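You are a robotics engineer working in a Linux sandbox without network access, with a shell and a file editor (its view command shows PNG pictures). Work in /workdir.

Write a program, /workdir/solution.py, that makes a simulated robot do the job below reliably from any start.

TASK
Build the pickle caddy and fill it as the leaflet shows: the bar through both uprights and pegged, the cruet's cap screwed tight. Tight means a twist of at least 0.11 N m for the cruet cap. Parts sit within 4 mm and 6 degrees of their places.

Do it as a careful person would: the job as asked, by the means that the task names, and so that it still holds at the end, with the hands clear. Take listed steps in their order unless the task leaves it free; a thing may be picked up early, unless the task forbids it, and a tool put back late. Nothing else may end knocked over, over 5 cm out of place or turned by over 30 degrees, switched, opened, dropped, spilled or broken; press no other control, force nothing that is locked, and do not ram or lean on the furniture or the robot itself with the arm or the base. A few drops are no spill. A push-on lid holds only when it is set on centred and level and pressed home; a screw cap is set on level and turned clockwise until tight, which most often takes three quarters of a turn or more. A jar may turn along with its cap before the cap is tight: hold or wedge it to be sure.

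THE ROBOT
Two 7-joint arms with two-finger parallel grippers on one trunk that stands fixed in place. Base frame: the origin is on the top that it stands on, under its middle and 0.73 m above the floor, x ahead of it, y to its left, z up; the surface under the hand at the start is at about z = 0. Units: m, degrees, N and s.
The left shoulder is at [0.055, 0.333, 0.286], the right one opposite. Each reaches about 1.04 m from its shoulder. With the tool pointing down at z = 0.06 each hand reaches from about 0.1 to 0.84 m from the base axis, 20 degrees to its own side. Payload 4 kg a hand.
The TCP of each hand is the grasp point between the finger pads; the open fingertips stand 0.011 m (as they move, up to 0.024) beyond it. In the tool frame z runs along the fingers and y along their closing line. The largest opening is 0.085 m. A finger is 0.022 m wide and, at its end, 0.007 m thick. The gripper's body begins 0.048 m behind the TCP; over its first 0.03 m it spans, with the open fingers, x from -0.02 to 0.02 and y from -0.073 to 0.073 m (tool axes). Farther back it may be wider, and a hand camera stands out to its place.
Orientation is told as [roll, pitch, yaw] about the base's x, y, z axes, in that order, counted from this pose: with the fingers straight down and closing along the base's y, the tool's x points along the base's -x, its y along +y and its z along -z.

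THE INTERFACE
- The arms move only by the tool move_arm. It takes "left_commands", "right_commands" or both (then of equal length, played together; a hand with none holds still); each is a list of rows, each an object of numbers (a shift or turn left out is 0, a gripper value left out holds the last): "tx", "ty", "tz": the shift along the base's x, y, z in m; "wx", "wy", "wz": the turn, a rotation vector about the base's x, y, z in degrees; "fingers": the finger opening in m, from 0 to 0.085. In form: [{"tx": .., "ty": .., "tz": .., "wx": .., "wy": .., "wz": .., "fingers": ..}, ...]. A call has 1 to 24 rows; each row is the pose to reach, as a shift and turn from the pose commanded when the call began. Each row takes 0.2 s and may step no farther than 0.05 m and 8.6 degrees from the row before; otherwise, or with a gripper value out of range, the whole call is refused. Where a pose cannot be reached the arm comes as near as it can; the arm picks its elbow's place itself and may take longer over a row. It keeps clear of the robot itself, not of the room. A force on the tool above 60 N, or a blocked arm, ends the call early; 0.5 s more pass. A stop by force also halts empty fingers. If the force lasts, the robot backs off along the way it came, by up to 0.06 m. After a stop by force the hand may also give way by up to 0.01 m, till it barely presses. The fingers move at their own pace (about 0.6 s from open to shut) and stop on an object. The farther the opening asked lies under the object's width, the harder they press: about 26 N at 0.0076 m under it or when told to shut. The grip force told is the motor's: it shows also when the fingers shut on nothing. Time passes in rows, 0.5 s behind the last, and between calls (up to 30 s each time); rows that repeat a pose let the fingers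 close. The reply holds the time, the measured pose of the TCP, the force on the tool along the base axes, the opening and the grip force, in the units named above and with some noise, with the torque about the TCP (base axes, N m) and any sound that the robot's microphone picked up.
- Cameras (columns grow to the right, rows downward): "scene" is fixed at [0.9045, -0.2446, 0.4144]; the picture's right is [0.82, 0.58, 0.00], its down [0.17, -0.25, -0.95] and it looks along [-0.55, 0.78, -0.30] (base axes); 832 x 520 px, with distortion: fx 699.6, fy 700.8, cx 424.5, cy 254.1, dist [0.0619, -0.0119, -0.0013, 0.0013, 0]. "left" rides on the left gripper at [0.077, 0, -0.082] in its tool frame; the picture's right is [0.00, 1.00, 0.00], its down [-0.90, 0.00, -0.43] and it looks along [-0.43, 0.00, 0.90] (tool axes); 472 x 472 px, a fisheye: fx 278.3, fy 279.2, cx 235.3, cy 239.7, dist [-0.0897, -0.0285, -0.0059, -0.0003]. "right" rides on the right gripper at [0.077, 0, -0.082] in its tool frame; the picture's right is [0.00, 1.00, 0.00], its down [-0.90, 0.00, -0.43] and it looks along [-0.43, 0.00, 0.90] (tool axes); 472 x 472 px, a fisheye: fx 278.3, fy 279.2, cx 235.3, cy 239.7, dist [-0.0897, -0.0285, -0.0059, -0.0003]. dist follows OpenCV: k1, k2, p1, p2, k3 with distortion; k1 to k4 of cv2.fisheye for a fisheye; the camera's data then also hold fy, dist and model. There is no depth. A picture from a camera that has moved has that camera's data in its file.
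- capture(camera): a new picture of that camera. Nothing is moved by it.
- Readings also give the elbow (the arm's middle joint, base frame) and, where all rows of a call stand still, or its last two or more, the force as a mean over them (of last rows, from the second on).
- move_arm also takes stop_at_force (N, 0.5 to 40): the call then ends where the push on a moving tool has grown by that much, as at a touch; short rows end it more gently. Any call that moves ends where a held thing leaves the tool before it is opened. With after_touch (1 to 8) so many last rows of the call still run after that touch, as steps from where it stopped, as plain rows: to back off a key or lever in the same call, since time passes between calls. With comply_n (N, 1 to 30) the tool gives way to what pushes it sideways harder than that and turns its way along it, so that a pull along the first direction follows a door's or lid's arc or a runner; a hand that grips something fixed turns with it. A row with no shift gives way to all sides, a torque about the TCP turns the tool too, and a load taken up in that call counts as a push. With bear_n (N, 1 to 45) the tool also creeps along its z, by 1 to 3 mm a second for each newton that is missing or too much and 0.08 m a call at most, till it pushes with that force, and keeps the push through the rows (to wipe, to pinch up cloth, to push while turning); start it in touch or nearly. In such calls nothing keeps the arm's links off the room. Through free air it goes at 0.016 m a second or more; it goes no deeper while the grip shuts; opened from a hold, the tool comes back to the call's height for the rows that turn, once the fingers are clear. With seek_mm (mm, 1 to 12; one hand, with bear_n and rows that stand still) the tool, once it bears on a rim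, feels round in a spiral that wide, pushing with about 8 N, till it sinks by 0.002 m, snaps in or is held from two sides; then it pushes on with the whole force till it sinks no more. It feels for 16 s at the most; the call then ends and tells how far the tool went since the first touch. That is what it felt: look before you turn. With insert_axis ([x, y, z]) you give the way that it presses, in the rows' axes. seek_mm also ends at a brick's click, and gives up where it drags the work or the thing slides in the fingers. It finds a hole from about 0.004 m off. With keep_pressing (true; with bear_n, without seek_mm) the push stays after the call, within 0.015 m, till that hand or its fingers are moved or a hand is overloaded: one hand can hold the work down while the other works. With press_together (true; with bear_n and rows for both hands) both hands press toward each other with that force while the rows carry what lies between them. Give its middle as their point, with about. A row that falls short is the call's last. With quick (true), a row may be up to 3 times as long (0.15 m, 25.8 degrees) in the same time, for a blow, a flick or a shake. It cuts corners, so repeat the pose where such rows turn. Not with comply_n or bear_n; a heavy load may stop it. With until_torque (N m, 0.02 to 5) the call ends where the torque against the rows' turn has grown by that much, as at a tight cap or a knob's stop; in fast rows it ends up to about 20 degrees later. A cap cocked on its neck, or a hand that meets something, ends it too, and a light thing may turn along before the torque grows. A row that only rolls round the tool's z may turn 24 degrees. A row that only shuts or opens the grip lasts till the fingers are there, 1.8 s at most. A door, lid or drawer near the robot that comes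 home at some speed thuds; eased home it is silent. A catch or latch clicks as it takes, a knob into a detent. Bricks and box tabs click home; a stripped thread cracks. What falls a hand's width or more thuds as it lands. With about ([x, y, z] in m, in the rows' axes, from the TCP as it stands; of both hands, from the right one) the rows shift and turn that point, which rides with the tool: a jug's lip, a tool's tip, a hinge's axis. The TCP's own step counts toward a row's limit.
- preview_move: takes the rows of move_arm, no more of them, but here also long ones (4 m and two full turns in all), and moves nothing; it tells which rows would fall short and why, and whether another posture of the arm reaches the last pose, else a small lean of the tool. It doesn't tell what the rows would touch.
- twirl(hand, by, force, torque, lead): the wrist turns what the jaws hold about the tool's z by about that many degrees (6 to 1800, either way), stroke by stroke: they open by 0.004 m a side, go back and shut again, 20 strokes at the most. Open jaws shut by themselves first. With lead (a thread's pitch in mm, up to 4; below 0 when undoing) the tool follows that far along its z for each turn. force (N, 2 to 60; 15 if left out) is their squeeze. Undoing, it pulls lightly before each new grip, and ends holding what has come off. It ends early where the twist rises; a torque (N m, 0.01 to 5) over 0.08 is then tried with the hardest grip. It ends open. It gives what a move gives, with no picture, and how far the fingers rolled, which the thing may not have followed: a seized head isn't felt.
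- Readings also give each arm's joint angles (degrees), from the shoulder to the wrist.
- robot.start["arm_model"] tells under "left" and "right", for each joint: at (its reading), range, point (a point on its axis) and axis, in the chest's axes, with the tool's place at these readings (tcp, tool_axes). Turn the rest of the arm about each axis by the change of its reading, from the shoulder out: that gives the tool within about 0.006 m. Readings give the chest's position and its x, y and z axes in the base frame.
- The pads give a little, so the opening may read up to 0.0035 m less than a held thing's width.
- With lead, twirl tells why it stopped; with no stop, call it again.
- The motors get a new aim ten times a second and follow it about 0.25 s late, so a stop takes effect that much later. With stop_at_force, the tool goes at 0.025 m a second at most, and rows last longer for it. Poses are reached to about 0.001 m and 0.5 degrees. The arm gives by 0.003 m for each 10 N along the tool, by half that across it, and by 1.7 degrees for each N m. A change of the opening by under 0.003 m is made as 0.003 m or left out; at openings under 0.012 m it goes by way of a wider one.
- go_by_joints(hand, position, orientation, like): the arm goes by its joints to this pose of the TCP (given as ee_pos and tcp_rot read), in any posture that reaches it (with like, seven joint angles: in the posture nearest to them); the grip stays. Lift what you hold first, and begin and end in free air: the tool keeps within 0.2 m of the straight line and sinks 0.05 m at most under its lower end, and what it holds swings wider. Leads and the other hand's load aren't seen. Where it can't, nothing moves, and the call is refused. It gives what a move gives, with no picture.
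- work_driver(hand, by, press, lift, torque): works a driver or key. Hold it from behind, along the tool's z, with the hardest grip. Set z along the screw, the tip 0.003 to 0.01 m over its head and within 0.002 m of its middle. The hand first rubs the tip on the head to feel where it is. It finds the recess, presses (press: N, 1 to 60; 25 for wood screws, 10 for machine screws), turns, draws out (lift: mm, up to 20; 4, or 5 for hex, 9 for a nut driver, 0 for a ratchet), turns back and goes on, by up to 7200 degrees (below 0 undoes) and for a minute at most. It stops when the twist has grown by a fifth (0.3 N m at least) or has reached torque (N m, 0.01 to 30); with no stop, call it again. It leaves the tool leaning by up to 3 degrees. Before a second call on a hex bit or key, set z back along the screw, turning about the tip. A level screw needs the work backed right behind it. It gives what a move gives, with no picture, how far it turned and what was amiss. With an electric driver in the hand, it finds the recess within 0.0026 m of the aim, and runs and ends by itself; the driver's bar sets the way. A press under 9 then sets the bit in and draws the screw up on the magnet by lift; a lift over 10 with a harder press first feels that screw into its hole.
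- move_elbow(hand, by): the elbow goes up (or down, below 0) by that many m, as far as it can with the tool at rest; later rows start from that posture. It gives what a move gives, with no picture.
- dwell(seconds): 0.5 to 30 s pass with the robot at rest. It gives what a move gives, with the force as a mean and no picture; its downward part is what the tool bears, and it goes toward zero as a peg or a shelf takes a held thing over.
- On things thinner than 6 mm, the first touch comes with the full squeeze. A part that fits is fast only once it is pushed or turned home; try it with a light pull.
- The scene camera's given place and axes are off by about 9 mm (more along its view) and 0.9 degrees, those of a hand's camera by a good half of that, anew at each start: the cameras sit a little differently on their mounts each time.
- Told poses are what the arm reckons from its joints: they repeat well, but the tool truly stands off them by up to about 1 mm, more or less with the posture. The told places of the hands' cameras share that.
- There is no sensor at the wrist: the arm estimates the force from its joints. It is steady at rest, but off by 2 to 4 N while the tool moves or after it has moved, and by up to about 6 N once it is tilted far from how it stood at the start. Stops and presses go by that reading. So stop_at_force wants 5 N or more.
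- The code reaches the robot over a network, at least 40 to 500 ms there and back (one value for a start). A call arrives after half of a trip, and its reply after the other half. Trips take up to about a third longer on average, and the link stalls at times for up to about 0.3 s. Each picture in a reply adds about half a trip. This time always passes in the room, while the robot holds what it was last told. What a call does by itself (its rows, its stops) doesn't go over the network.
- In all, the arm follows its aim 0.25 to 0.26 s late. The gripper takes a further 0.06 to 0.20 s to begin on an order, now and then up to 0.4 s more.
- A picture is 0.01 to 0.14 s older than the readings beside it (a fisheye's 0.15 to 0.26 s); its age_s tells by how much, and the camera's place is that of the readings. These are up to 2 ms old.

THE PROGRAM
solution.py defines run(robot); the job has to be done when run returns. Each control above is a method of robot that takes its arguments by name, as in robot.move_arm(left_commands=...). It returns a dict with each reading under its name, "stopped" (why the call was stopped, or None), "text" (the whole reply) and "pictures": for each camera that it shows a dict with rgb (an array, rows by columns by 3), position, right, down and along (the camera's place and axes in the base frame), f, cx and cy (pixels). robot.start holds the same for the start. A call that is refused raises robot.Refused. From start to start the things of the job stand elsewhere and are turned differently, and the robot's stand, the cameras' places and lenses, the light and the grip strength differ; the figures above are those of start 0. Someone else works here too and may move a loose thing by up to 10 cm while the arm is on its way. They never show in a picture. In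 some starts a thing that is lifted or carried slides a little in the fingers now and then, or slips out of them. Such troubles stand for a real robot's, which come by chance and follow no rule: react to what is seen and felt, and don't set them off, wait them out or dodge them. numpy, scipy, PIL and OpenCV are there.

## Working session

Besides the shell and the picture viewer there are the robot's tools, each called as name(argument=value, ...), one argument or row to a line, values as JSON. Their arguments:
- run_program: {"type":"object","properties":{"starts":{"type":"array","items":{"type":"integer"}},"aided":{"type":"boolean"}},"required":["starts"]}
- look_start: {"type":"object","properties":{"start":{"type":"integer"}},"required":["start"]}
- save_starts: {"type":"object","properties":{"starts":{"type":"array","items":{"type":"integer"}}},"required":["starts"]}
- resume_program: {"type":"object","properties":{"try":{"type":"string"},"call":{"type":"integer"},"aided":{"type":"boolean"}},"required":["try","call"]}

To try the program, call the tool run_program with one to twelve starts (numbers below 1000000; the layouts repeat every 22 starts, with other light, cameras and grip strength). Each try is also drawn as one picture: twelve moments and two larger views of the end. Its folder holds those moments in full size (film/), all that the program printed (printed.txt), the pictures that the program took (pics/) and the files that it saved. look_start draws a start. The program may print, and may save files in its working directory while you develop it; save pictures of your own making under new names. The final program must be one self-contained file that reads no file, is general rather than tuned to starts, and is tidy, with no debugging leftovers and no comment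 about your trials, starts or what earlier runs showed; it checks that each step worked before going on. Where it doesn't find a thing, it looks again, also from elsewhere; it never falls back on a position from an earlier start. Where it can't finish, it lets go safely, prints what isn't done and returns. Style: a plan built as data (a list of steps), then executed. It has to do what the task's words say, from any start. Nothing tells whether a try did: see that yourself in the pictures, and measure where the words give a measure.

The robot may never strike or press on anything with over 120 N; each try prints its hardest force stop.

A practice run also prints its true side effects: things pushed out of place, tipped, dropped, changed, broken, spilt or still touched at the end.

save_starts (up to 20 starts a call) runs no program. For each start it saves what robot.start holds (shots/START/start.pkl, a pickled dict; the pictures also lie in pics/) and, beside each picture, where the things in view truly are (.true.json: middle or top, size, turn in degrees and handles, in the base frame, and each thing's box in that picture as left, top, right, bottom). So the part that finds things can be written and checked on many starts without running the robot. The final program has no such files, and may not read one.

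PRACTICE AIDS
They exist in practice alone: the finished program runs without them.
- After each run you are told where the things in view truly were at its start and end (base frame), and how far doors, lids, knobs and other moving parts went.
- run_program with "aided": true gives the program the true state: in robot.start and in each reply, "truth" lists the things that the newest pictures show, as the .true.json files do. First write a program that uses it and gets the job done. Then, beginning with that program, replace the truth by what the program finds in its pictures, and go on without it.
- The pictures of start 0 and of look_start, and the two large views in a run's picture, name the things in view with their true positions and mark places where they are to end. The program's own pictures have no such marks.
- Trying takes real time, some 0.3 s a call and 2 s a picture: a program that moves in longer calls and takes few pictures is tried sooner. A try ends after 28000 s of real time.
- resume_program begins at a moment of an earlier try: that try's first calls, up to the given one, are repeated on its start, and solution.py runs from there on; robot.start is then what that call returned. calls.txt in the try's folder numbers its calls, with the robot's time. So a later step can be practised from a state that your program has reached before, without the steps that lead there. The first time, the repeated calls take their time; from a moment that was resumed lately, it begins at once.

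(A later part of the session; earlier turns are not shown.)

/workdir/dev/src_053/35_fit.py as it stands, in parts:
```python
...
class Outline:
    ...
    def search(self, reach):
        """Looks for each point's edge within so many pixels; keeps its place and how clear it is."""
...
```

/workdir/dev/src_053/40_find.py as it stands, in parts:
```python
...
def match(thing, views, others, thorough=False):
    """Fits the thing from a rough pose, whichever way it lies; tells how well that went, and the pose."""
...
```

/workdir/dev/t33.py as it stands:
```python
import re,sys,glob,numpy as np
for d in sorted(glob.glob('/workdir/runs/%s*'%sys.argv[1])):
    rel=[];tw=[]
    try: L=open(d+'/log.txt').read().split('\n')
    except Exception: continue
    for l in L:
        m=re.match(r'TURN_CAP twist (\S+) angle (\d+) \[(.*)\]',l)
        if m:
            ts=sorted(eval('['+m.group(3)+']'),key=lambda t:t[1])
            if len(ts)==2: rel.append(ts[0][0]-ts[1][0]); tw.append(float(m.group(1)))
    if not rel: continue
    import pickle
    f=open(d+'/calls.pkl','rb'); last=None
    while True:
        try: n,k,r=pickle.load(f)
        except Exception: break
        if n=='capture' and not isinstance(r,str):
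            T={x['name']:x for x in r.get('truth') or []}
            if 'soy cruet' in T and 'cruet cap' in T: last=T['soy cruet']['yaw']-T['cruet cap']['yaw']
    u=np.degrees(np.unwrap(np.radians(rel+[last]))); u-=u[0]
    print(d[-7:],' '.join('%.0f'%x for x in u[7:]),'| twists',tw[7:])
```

```bash
cd /workdir; cp -r src dev/src_054; export OMP_NUM_THREADS=1 OPENBLAS_NUM_THREADS=1; cat > dev/t79.py <<'E'
import sys,re,glob
for d in sorted(glob.glob('/workdir/runs/%s_*'%sys.argv[1])):
    step=None; cnt={}; ev=[]; butts=0
    for l in open(d+'/log.txt'):
        m=re.match(r'==== STEP (.*) call',l)
        if m: step=m[1]
        if re.match(r'\s+#\d+ move \d+ stop_a=9',l) and step!='bar' and not rock: cnt[step]=cnt.get(step,0)+1
        if l.startswith('ROCK_BAR'): rock=True; ev.append('ROCK' if step!='bar' else '')
        elif not l.startswith('  #'): rock=False
        if step=='bar' and re.search(r'stop_a=6',l): butts+=1
        m=re.match(r'SEE_SLIDE (peg \d|bar) seat\((\S+) .*true (\S+) best (\S+) views 2',l)
        if m: ev.append('%s:%s(%s)%s'%(m[1].replace('eg ',''),m[2],m[3],'' if float(m[4])>.5 else '!'+m[4]))
        m=re.match(r'SEE_LEAN (\S+)',l)
        if m: ev.append('L'+m[1])
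    print(d[-3:],{k:v for k,v in cnt.items() if v>1},'entries',butts,' '.join(ev))
E
python3 dev/t79.py 054; python3 dev/t33.py 054
```

```text
132 {'upright 1': 2, 'upright 2': 2} entries 2  bar:0.3(1.0) L-0.8 p1:0.3(1.0) bar:0.1(1.0) L-0.7 p2:0.6(1.0)
135 {} entries 2  bar:-0.5(-1.0) L-0.5 p1:-0.3(-0.0) bar:-0.8(-0.0) L-1.8 p2:-0.4(0.0)
137 {'peg 2': 2} entries 2  bar:0.3(0.0) L1.0 ROCK bar:-0.4(-0.9) L-0.1 p1:-1.0(-1.0) bar:-0.6(-1.0) L-0.5 p2:0.6(1.0)
139 {} entries 2  bar:-0.3(-1.0) L0.2 p1:0.0(-1.0) bar:-0.4(-1.0) L0.6 p2:-1.1(-1.0)
140 {'upright 1': 2} entries 2  bar:-0.4(-1.2) L-0.1 p1:0.0(-1.2) bar:-0.8(-1.2) L0.2 p2:-0.9(-0.2)
143 {} entries 2  bar:0.5(0.0) L0.4 p1:0.8(0.0) bar:0.4(0.0) L-0.5 p2:-0.1(1.0)
153 {} entries 2  bar:0.7(1.0) L0.1 p1:1.2(1.0) bar:0.6(1.0) L-0.6 p2:0.5(1.0)
230 {} entries 2  bar:0.4(-0.0) L0.4 p1:0.7(-0.0) bar:0.4(-0.0) L-0.0 p2:0.9(-0.0)
234 {'upright 1': 3, 'cruet': 2} entries 2  bar:0.7(-0.2) L0.1 p1:1.7(-0.1) bar:0.5(-0.1) L-0.2 p2:1.3(-0.1)
278 {'shaker': 2} entries 2  bar:0.4(-0.1) L-0.3 p1:0.8(-0.1) bar:-0.2(-0.1) L1.4 ROCK bar:0.1(-0.1) L-0.2 p2:0.6(0.9)
291 {} entries 3  bar:-1.2(-1.0) L-0.1 p1:-0.4(-1.0) bar:-1.1(-1.0) L-0.4 p2:-0.4(-0.0)
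307 {} entries 2  bar:0.0(0.0) L0.3 p1:0.4(0.0) bar:-0.4(0.0) L-0.8 p2:0.1(0.0)
tart132 624 703 720 720 720 720 | twists [0.13, 0.15, 0.11, 0.17, 0.15]
tart135 620 700 721 721 720 720 721 | twists [0.03, 0.11, 0.17, 0.11, 0.19, 0.2]
tart137 626 702 712 712 713 713 719 720 720 720 | twists [0.02, 0.09, 0.03, 0.07, 0.06, 0.13, 0.06, 0.11, 0.22]
tart139 618 706 720 719 719 719 720 720 | twists [0.07, 0.06, 0.22, 0.18, 0.11, 0.06, 0.18]
tart140 620 704 720 720 721 720 | twists [0.04, 0.18, 0.06, 0.17, 0.17]
tart143 617 704 720 720 720 720 720 720 720 720 | twists [0.07, 0.1, 0.15, 0.13, 0.16, 0.13, 0.06, 0.05, 0.12]
tart153 621 707 719 720 720 720 | twists [0.06, 0.3, 0.1, 0.38, 0.32]
tart230 621 707 720 720 720 719 | twists [0.1, 0.15, 0.17, 0.06, 0.19]
tart234 621 705 720 721 720 | twists [0.12, 0.18, 0.28, 0.15]
tart278 609 695 719 720 720 721 720 720 721 720 | twists [0.05, 0.13, 0.12, 0.07, 0.09, 0.18, 0.05, 0.17, 0.2]
tart291 626 708 720 720 720 720 720 | twists [-0.01, 0.1, 0.17, 0.17, 0.1, 0.14]
tart307 623 700 720 720 720 721 | twists [0.04, 0.25, 0.3, 0.11, 0.15]
```

```bash
cd /workdir; for s in 135 143 291; do echo "=== $s"; f=runs/054_start$s/log.txt; n=$(grep -n "TROUBLE.*cap" $f | head -1 | cut -d: -f1); sed -n "$((n-16)),$((n+16))p" $f | grep -v "dwel\|capt" | sed -E 's/ \(-?[0-9]+( -?[0-9]+){6}\)//; s/-0\.0+([ )])/0\1/g; s/ T\([^)]*\)//' | cut -c1-170; done; python3 dev/t33.py 043; python3 dev/t33.py 046
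```

```text
=== 135
  #252 move 14  t409 (191.6 369.3 143.9) (18.0 0.7 110.2) F(0.2 -0.7 2.0) op55.2 
LOCATE 0.80 cap (153.1 352.9 14.0) T0.0 err(1.1 -0.1 0) trueT0 sc(82 80 44 36 42 50) cpu0
SET_RIGHT cap
  #255 move 24  t420 (360.3 754.6 249.0) (3.7 0.0 -60.2) F(-1.5 0.6 3.4) op55.2 
  #256 move 8  t422 (299.9 849.8 279.6) (0.0 0.2 -9.6) F(0.0 -0.2 0.5) op55.2 
  #257 go_b 0 positi=[0.4, -0.22, 0.33] orient=[-0.0, 0.0, -0.0] like=[18, 7, 0, 95, 0, 78, 162] t424 (300.4 849.4 279.6) (0.1 0.2 -9.8) F(0.1 -0.3 0.7) op55.2 
  #258 move R 24  t430 (179.8 343.6 80.3) (0.0 -14.9 -178.9) F(-0.8 1.2 0.1) op50.0 
  #259 move R 1  t432 (170.6 353.2 77.0) (0.0 -14.8 179.2) F(-0.1 1.0 -0.6) op50.4 
  #260 move 0 by=0.1 t433 (300.3 849.2 279.7) (0.1 0.2 -9.8) F(0.1 -0.1 0.7) op55.2 ['right hand out of reach, approached as far as the arm can: row 1']
  #261 move R 1  t433 (168.5 352.9 67.4) (0.1 -14.9 179.2) F(1.1 0.8 1.5) op50.0 
  #262 move R 8 stop_a=8 t436 (158.7 352.1 28.8) (-0.2 -15.0 178.9) F(0.1 1.7 -0.1) op50.0 
  #263 move R 1  t437 (158.7 352.1 28.7) (-0.2 -15.0 178.9) F(0.1 1.7 0.0) op23.9 
  #264 move R 1  t438 (158.8 352.1 28.7) (-0.2 -15.0 178.9) F(0.1 1.6 -0.1) op50.0 
!!!! TROUBLE the fingers did not close on the cap as they should
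  #265 move R 2  t439 (166.1 352.3 58.3) (-0.2 -15.0 178.9) F(-0.9 2.0 -1.6) op50.0 
  #266 move R 9  t442 (166.1 350.3 205.3) (-0.4 -15.0 178.9) F(-1.4 0.1 -0.3) op50.0 ['right hand out of reach, approached as far as the arm can: row 7 (row 7: joint 4 at
  #267 move R 24  t447 (404.6 -211.4 327.4) (0.2 -0.4 -3.3) F(-0.9 2.9 -1.1) op50.0 
  #268 move R 1  t448 (400.2 -219.7 329.8) (-0.1 0.0 -0.2) F(-0.2 2.7 0.8) op50.0 
RECOVER 
  #269 move 3  t449 (300.5 849.4 310.4) (0.1 0.2 -9.8) F(-1.5 -0.2 1.2) op55.2 
FIND_STRAYS set()
  #270 move 15  t453 (192.0 368.9 143.4) (-16.9 -6.7 -88.9) F(1.7 1.7 2.0) op55.2 
  #273 move 14  t458 (191.8 369.6 144.1) (10.3 -15.2 168.2) F(-0.4 0.4 3.0) op55.2 
LOCATE 0.81 cap (137.0 277.6 14.0) T0.0 err(1.0 0.6 0) trueT0 sc(41 32 50 36 51 61) cpu1
  #276 move 6  t462 (175.8 260.6 143.8) (8.4 -15.7 128.7) F(0.2 1.9 2.4) op55.2 
=== 143
FIND_STRAYS set()
  #253 move 15  t455 (202.9 372.8 149.6) (17.2 -5.5 129.0) F(-0.3 0.2 -1.2) op55.5 
  #256 move 14  t460 (203.1 372.7 148.4) (-8.7 -15.7 -129.1) F(-0.8 1.2 -0.4) op55.5 
LOCATE 0.76 cap (164.5 356.2 19.8) T40.9 err(0.5 1.2 -1.2) trueT36 sc(76 76 74 38 26 47) cpu0
SET_RIGHT cap
  #259 move 19  t470 (299.8 849.9 279.8) (-0.2 0.0 -10.4) F(0.2 0.2 -0.8) op55.5 
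  #260 go_b 0 positi=[0.4, -0.22, 0.33] orient=[-0.0, 0.0, -0.0] like=[18, 7, 0, 95, 0, 78, 162] t475 (300.1 849.4 280.1) (-0.1 0.0 -10.5) F(0.1 0.1 -0.8) op55.5 
  #261 move R 24  t480 (214.9 265.3 117.5) (-11.4 -5.2 -167.5) F(-2.2 -1.9 -1.5) op50.0 
  #262 move R 4  t482 (171.0 339.2 87.3) (-13.0 -5.9 168.2) F(-0.1 -1.2 -1.8) op50.0 
  #263 move 0 by=0.1 t484 (300.1 849.4 280.1) (-0.1 0.0 -10.5) F(0.2 0.1 -0.8) op55.5 ['right hand out of reach, approached as far as the arm can: row 1']
  #264 move R 1  t484 (170.9 341.3 77.8) (-13.0 -5.9 168.3) F(0.0 -0.1 -1.1) op50.0 
  #265 move R 9 stop_a=8 t487 (169.2 347.4 51.2) (-12.8 -5.5 168.2) F(0.1 1.2 -1.1) op50.0 ["right hand out of reach, approached as far as the arm can: row 7 (row 7: the 
!!!! TROUBLE the hand was held up on its way to the cap
  #266 move R 2  t488 (170.3 339.8 79.4) (-12.8 -5.5 168.3) F(1.6 -0.7 -0.4) op50.0 
  #267 move R 9  t489 (171.1 340.2 148.9) (-13.1 -5.4 168.2) F(0.2 -0.2 -1.9) op50.0 ['right hand out of reach, approached as far as the arm can: row 4 (row 4: the arm wo
  #268 move R 24  t495 (409.1 -181.5 310.1) (-1.1 -0.8 -19.2) F(-1.0 0.3 -1.6) op50.0 
  #269 move R 3  t496 (400.1 -221.3 330.9) (-0.1 -0.1 -0.2) F(-0.7 0.0 -3.0) op50.0 
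RECOVER 
  #270 move 3  t498 (300.1 849.5 310.4) (-0.1 0.0 -10.5) F(0.3 1.1 -2.1) op55.5 
FIND_STRAYS set()
  #271 move 16  t502 (202.9 372.3 150.2) (-16.5 -6.9 -89.1) F(-1.0 1.0 -1.3) op55.5 
  #274 move 8  t506 (203.6 340.2 149.2) (-14.2 -10.8 -148.8) F(-0.5 1.8 0.4) op55.5 
LOCATE 0.80 cap (163.7 355.2 18.3) T42.4 err(-0.3 0.2 -2.7) trueT36 sc(79 75 80 37 26 34) cpu0
SET_RIGHT cap
  #277 move 20  t517 (299.0 849.5 279.3) (-0.3 0.2 -10.0) F(0.4 1.2 -1.1) op55.5 
=== 291
IS_SEATED True cruet (393.1 652.5 55.0) T0.0 err(0.1 -0.5 0.0) trueT0 sc(57) cpu0
==== DONE cruet t498
==== STEP cap call 275 t498
FIND_STRAYS set()
  #276 move 15  t502 (264.6 416.6 118.1) (8.2 -16.1 129.2) F(2.2 -3.0 -1.2) op55.3 
  #279 move 6  t506 (248.0 455.6 118.0) (17.8 -3.8 169.0) F(0.4 -2.4 -1.3) op55.3 
LOCATE 0.76 cap (237.1 427.9 26.0) T0.0 err(1.1 -0.1 0) trueT0 sc(78 76 31 38 38 40) cpu0
SET_RIGHT cap
TAKE cap cost7.2 grip[0, 0, 9] tilt15 roll0>2
  #282 move 6  t517 (252.7 435.9 89.3) (0.0 -14.8 -152.6) F(2.7 -0.1 -0.4) op50.4 
!!!! TROUBLE the cap is no longer where it was
RECOVER 
  #285 move 2  t520 (259.6 439.5 117.5) (0.0 -14.8 -152.7) F(-2.0 -0.8 -0.2) op50.4 
FIND_STRAYS {'cap'}
  #286 move 3  t522 (265.3 416.4 118.3) (-9.9 -15.0 -168.5) F(0.8 0.0 0.5) op50.4 
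  #289 move 6  t526 (248.3 455.5 117.1) (5.5 -17.4 -130.8) F(-1.4 -3.0 -1.9) op50.4 
LOCATE 0.81 cap (299.5 418.3 26.0) T0.0 err(0.5 -0.7 0) trueT0 sc(23 33 26 32 30 25) cpu1
  #292 move 4  t530 (299.3 418.2 122.5) (0.0 -0.1 -150.0) F(0.8 -0.7 -1.4) op50.4 
  #295 move 11  t535 (299.9 418.4 122.8) (-0.2 0.1 130.0) F(2.2 -1.0 -0.7) op50.4 
tart121 624 706 720 720 721 | twists [0.08, 0.18, 0.17, 0.23]
tart132 620 707 721 721 720 721 721 720 721 | twists [0.11, 0.1, 0.04, 0.17, 0.04, -0.01, 0.13, 0.14]
tart133 620 708 720 720 720 | twists [0.02, 0.19, 0.34, 0.29]
tart134 620 703 720 719 719 719 | twists [0.02, 0.12, 0.18, 0.18, 0.13]
tart135 616 702 720 721 720 721 | twists [0.07, 0.09, 0.22, 0.18, 0.17]
tart136 627 709 714 716 719 719 | twists [0.11, 0.06, 0.14, 0.14, 0.14]
tart137 619 704 720 720 719 720 720 720 719 720 | twists [0.02, 0.08, 0.07, 0.08, 0.03, 0.1, 0.16, 0.05, 0.06]
tart138 611 700 721 721 721 720 635 | twists [0.01, 0.14, 0.16, 0.06, 0.12, 0.18]
tart140 620 702 720 721 720 720 720 | twists [0.06, 0.12, 0.18, 0.09, 0.23, 0.14]
tart141 623 705 720 721 721 721 721 721 721 721 | twists [0.16, 0.04, 0.19, 0.05, 0.11, 0.02, 0.11, 0.13, 0.06]
tart121 619 701 720 720 719 | twists [0.05, 0.15, 0.25, 0.2]
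tart139 618 705 721 721 720 720 | twists [0.11, 0.09, 0.13, 0.27, 0.18]
tart142 625 708 721 720 720 721 | twists [0.03, 0.25, 0.09, 0.13, 0.18]
tart143 621 706 720 720 720 720 720 720 720 720 | twists [0.09, -0.02, 0.03, 0.09, 0.07, 0.14, 0.08, 0.1, 0.15]
tart147 619 704 719 720 720 719 | twists [0.05, 0.19, 0.11, 0.21, 0.27]
tart149 617 703 720 720 720 | twists [0.09, 0.28, 0.21, 0.33]
tart153 621 705 721 721 720 | twists [0.03, 0.14, 0.32, 0.21]
tart157 613 698 717 720 720 720 720 720 720 720 | twists [0.06, 0.33, 0.1, 0.09, 0.1, 0.06, 0.08, 0.11, 0.07]
tart159 624 702 720 720 720 720 | twists [-0.01, 0.25, 0.12, 0.18, 0.29]
```

```bash
cd /workdir; f=runs/043_start139/log.txt; n=$(grep -n "TROUBLE.*crock" $f | head -1 | cut -d: -f1); sed -n "$((n-12)),$((n+4))p" $f | grep -v "dwel\|capt" | sed -E 's/ \(-?[0-9]+( -?[0-9]+){6}\)//; s/-0\.0+([ )])/0\1/g; s/ T\([^)]*\)//' | cut -c1-330; grep -h "TROUBLE.*slipped" runs/0[345]*/log.txt | sort | uniq -c; sed -n 1,122p src/55_plan.py
```

```text
LOCATE 0.64 blue crock (492.5 934.0 31.0) T16.2 err(0.5 -1.0 -2.0) trueT17 sc(63 33 64 19 19 19) cpu0
SET_RIGHT blue crock
TAKE blue crock cost2.9 grip[0, 0, 38] tilt14 roll9>5
  #123 move 3  t225 (496.8 919.6 100.6) (-11.2 8.0 -140.2) F(1.0 -0.5 0.7) op74.4 
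  #126 move 1  t228 (496.7 922.7 91.9) (-11.3 7.6 -142.1) F(1.1 -0.3 -0.1) op74.4 
  #127 move 9 stop_a=8 t230 (495.7 931.3 51.2) (-10.9 7.7 -142.4) F(0.8 -1.6 1.2) op74.4 
  #128 move 1  t232 (495.7 931.1 51.4) (-10.9 7.7 -142.4) F(0.1 -1.6 1.8) op55.9 
TAKE blue crock (492.4 934.0 31.3) T16.4 err(0.4 -1.0 -1.7) trueT17 sc(75 66) cpu0
  #129 move 4  t234 (495.7 931.0 75.7) (-10.9 7.7 -142.4) F(0.5 0.0 -1.4) op55.9 
  #130 move 15  t236 (428.6 900.2 156.2) (-7.9 11.3 -136.3) F(1.5 -0.9 0.0) op48.0 ['heard: crash', 'stopped in row 5 (left hand): the held thing left the tool; the commanded pose is now the measured one']
!!!! TROUBLE the blue crock slipped out of the fingers
RECOVER 
  #131 move 3  t237 (427.0 893.0 185.8) (-7.9 11.2 -136.4) F(0.6 -0.6 0.2) op48.0 
FIND_STRAYS set()
  #132 move 3  t239 (393.6 888.9 201.7) (8.4 15.9 -128.8) F(0.5 -0.4 0.2) op48.0 
      2 !!!! TROUBLE the bar slipped out of the fingers
      2 !!!! TROUBLE the blue crock slipped out of the fingers
      6 !!!! TROUBLE the blue lid slipped out of the fingers
      5 !!!! TROUBLE the cap slipped out of the fingers
      5 !!!! TROUBLE the cruet slipped out of the fingers
     26 !!!! TROUBLE the peg 1 slipped out of the fingers
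     22 !!!! TROUBLE the peg 2 slipped out of the fingers
      1 !!!! TROUBLE the shaker slipped out of the fingers
      6 !!!! TROUBLE the upright 1 slipped out of the fingers
      4 !!!! TROUBLE the upright 2 slipped out of the fingers
      2 !!!! TROUBLE the white crock slipped out of the fingers
      5 !!!! TROUBLE the white lid slipped out of the fingers


# ---------------------------------------------------------------- reach and room of the left hand

SHOULDER = np.array([0.055, 0.333, 0.286])
UPPER_ARM, FOREARM, HAND_LENGTH, WRIST_RADIUS = 0.421, 0.314, 0.309, 0.082
SHORTEST_SPAN, LONGEST_SPAN = 0.275, 0.718
APPROACH = 50 * MM
MARGINS = 14 * MM, 4 * MM  # the room that is kept on the way, and the least that will do


def polar(tool):
    """The wrist's bearing, radius and height about the shoulder, the tool's roll and its lean."""
    wrist = backed(tool, HAND_LENGTH)[:3, 3] - SHOULDER
    lean = swing(-Z, tool[:3, 2])
    yaw = heading(-lean.T @ tool[:3, 0])
    return np.r_[heading(wrist), norm(wrist[:2]), wrist[2], wrap(heading(wrist) - yaw - np.pi),
                 turn(-yaw * Z) @ turn_vector(lean)]


def from_polar(values):
    bearing, radius, height, roll = values[:4]
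    rotation = turn((bearing - roll - np.pi) * Z) @ tool_axes(0, values[4:])
    return backed(frame(SHOULDER + radius * level(bearing) + height * Z, rotation), -HAND_LENGTH)


def column_gap(tool):
    """How near the hand comes to an arm's column. The robot keeps it off them as if it were wide open."""
    near = [axis for axis in SHOULDER[:2] * [(1, 1), (1, -1)] if norm(tool[:2, 3] - axis) < 0.3]
    return min((norm(hand_points(tool, WIDE_OPEN)[:, :2] - axis).min() for axis in near), default=1) - COLUMN.high[0]


def strain(tool):
    """How awkward a pose is for the arm; infinite where it is out of reach."""
    wrist = backed(tool, HAND_LENGTH)[:3, 3] - SHOULDER
    span = norm(wrist)
    if not SHORTEST_SPAN < span < LONGEST_SPAN or tool[2, 2] > -np.cos(63 * DEG):
        return np.inf
    droop = np.arccos((span ** 2 + FOREARM ** 2 - UPPER_ARM ** 2) / (2 * span * FOREARM))
    bend = angle_between(turn(droop * unit(np.cross(Z, wrist))) @ wrist, tool[:3, 2])
    roll, gap = polar(tool)[3], column_gap(tool)
    if bend > 108 * DEG or abs(roll) > 172 * DEG or abs(heading(wrist)) > 125 * DEG or gap < 8 * MM:
        return np.inf
    stretch = ramp(span, 0.66, LONGEST_SPAN) + ramp(span, 0.32, SHORTEST_SPAN)
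    return (roll / (130 * DEG)) ** 4 + stretch ** 2 + 3 * ramp(gap, 15 * MM, 8 * MM)


@functools.cache
def hand_skin(millimetres):
    """Points all over the hand at that opening, and round the wrist."""
    points = [(WRIST_RADIUS * Rotation.random(150, 0).apply(Z) - HAND_LENGTH * Z) / MM]
    for box in hand_boxes(millimetres * MM):
        ends = np.reshape(box, (3, 2))
        step = np.interp(ends[2, 1], (-250, -165, -60, -10), (24, 14, 7, 4))
        grid = np.stack(np.meshgrid(*(np.linspace(a, b, int((b - a) / step) + 2) for a, b in ends)), axis=-1)
        points.append(grid[np.any((grid == ends[:, 0]) | (grid == ends[:, 1]), axis=-1)])
    return np.vstack(points) * MM


def hand_points(tool, opening):
    return carry(tool, hand_skin(round(opening / MM)))


def gaps(points, things, enough=20 * MM):
    """How near the points come to each thing, as far as that is under enough."""
    found = [enough]
    low, high = points.min(axis=0), points.max(axis=0)
    for thing in things:
        if box_distance(thing.centre, low, high) < thing.solid.radius + enough:
            seen = local(thing.pose, points)
            near = seen[np.all((seen > thing.solid.low - enough) & (seen < thing.solid.high + enough), axis=1)]
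            found.append(thing.solid.distance(near).min(initial=enough))
    return np.array(found)


def crowding(points, things):
    """How closely things crowd round the points; infinite where one touches."""
    found = gaps(points, things, 12 * MM)
    return np.inf if found.min() < 0.9 * MM else 3 * np.sum((1 - found / (12 * MM)) ** 2)


def shoulder_crowding(tool, things):
    """How closely the leaflet crowds the shoulder's housing, which sinks as the arm stretches."""
    wrist = backed(tool, HAND_LENGTH)[:3, 3] - SHOULDER
    rise = np.arccos((wrist @ wrist + UPPER_ARM ** 2 - FOREARM ** 2) / (2 * norm(wrist) * UPPER_ARM))
    aside = unit(np.cross(Z, wrist))
    housing = SHOULDER + 55 * MM * unit(turn(-rise * aside) @ wrist) + 50 * MM * aside
    return sum(3 * ramp(thing.distance(housing), 55 * MM, 50 * MM) for thing in things if thing.solid is LEAFLET_STAND)


def route(start, goal, body, things):
    """Poses from start to goal, round the shoulder, never under the bar, and just high enough for the body to pass."""
    def in_the_open(tool):
        poses = (backed(tool, distance) for distance in np.arange(0, 0.12, 10 * MM))
        return next((pose for pose in poses if gaps(carry(pose, body), roofed).min() > MARGINS[1]), tool)

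    def raised(values, lift):
        height = values[2] + lift
        radius = np.clip(values[1], *np.sqrt(np.maximum(np.square([SHORTEST_SPAN, 0.727]) - height ** 2, 0)))
        return from_polar(np.r_[values[0], radius, height, values[3:]])

    roofed = [Thing("under the bar", UNDER_BAR, pose=thing.pose) for thing in things
              if thing.solid is BAR and thing.centre[2] > 0.1]
    first, last = in_the_open(start), in_the_open(goal)
    a, b = polar(first), polar(last)
    count = int(max(gap_between(first, last)[0] / (20 * MM), norm((b - a)[3:]) / (9 * DEG))) + 2
    ways, lifts = np.linspace(a, b, count), []
    for values in ways:
        clear = (lift for margin, lift in itertools.product(MARGINS, np.arange(0, 0.3, 10 * MM))
                 if gaps(carry(raised(values, lift), body), things + roofed, margin).min() >= margin)
        lifts.append(next(clear, None))
    if None in lifts:
        raise Trouble("there is no free way for the hand")
    rising = np.minimum(np.maximum.accumulate(lifts), np.maximum.accumulate(lifts[::-1])[::-1])
    lifts = np.max([rising, np.r_[rising[1:], 0], np.r_[0, rising[:-1]]], axis=0)
    return [start, first] + [raised(values, lift) for values, lift in zip(ways, lifts)] + [last, goal]


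def leans(*tilts):
    """No lean, and leans to all sides by those angles (degrees)."""
    return [np.zeros(3)] + [tilt * DEG * level(way) for tilt in tilts for way in spread(0, 2 * np.pi, 45 * DEG)]
```

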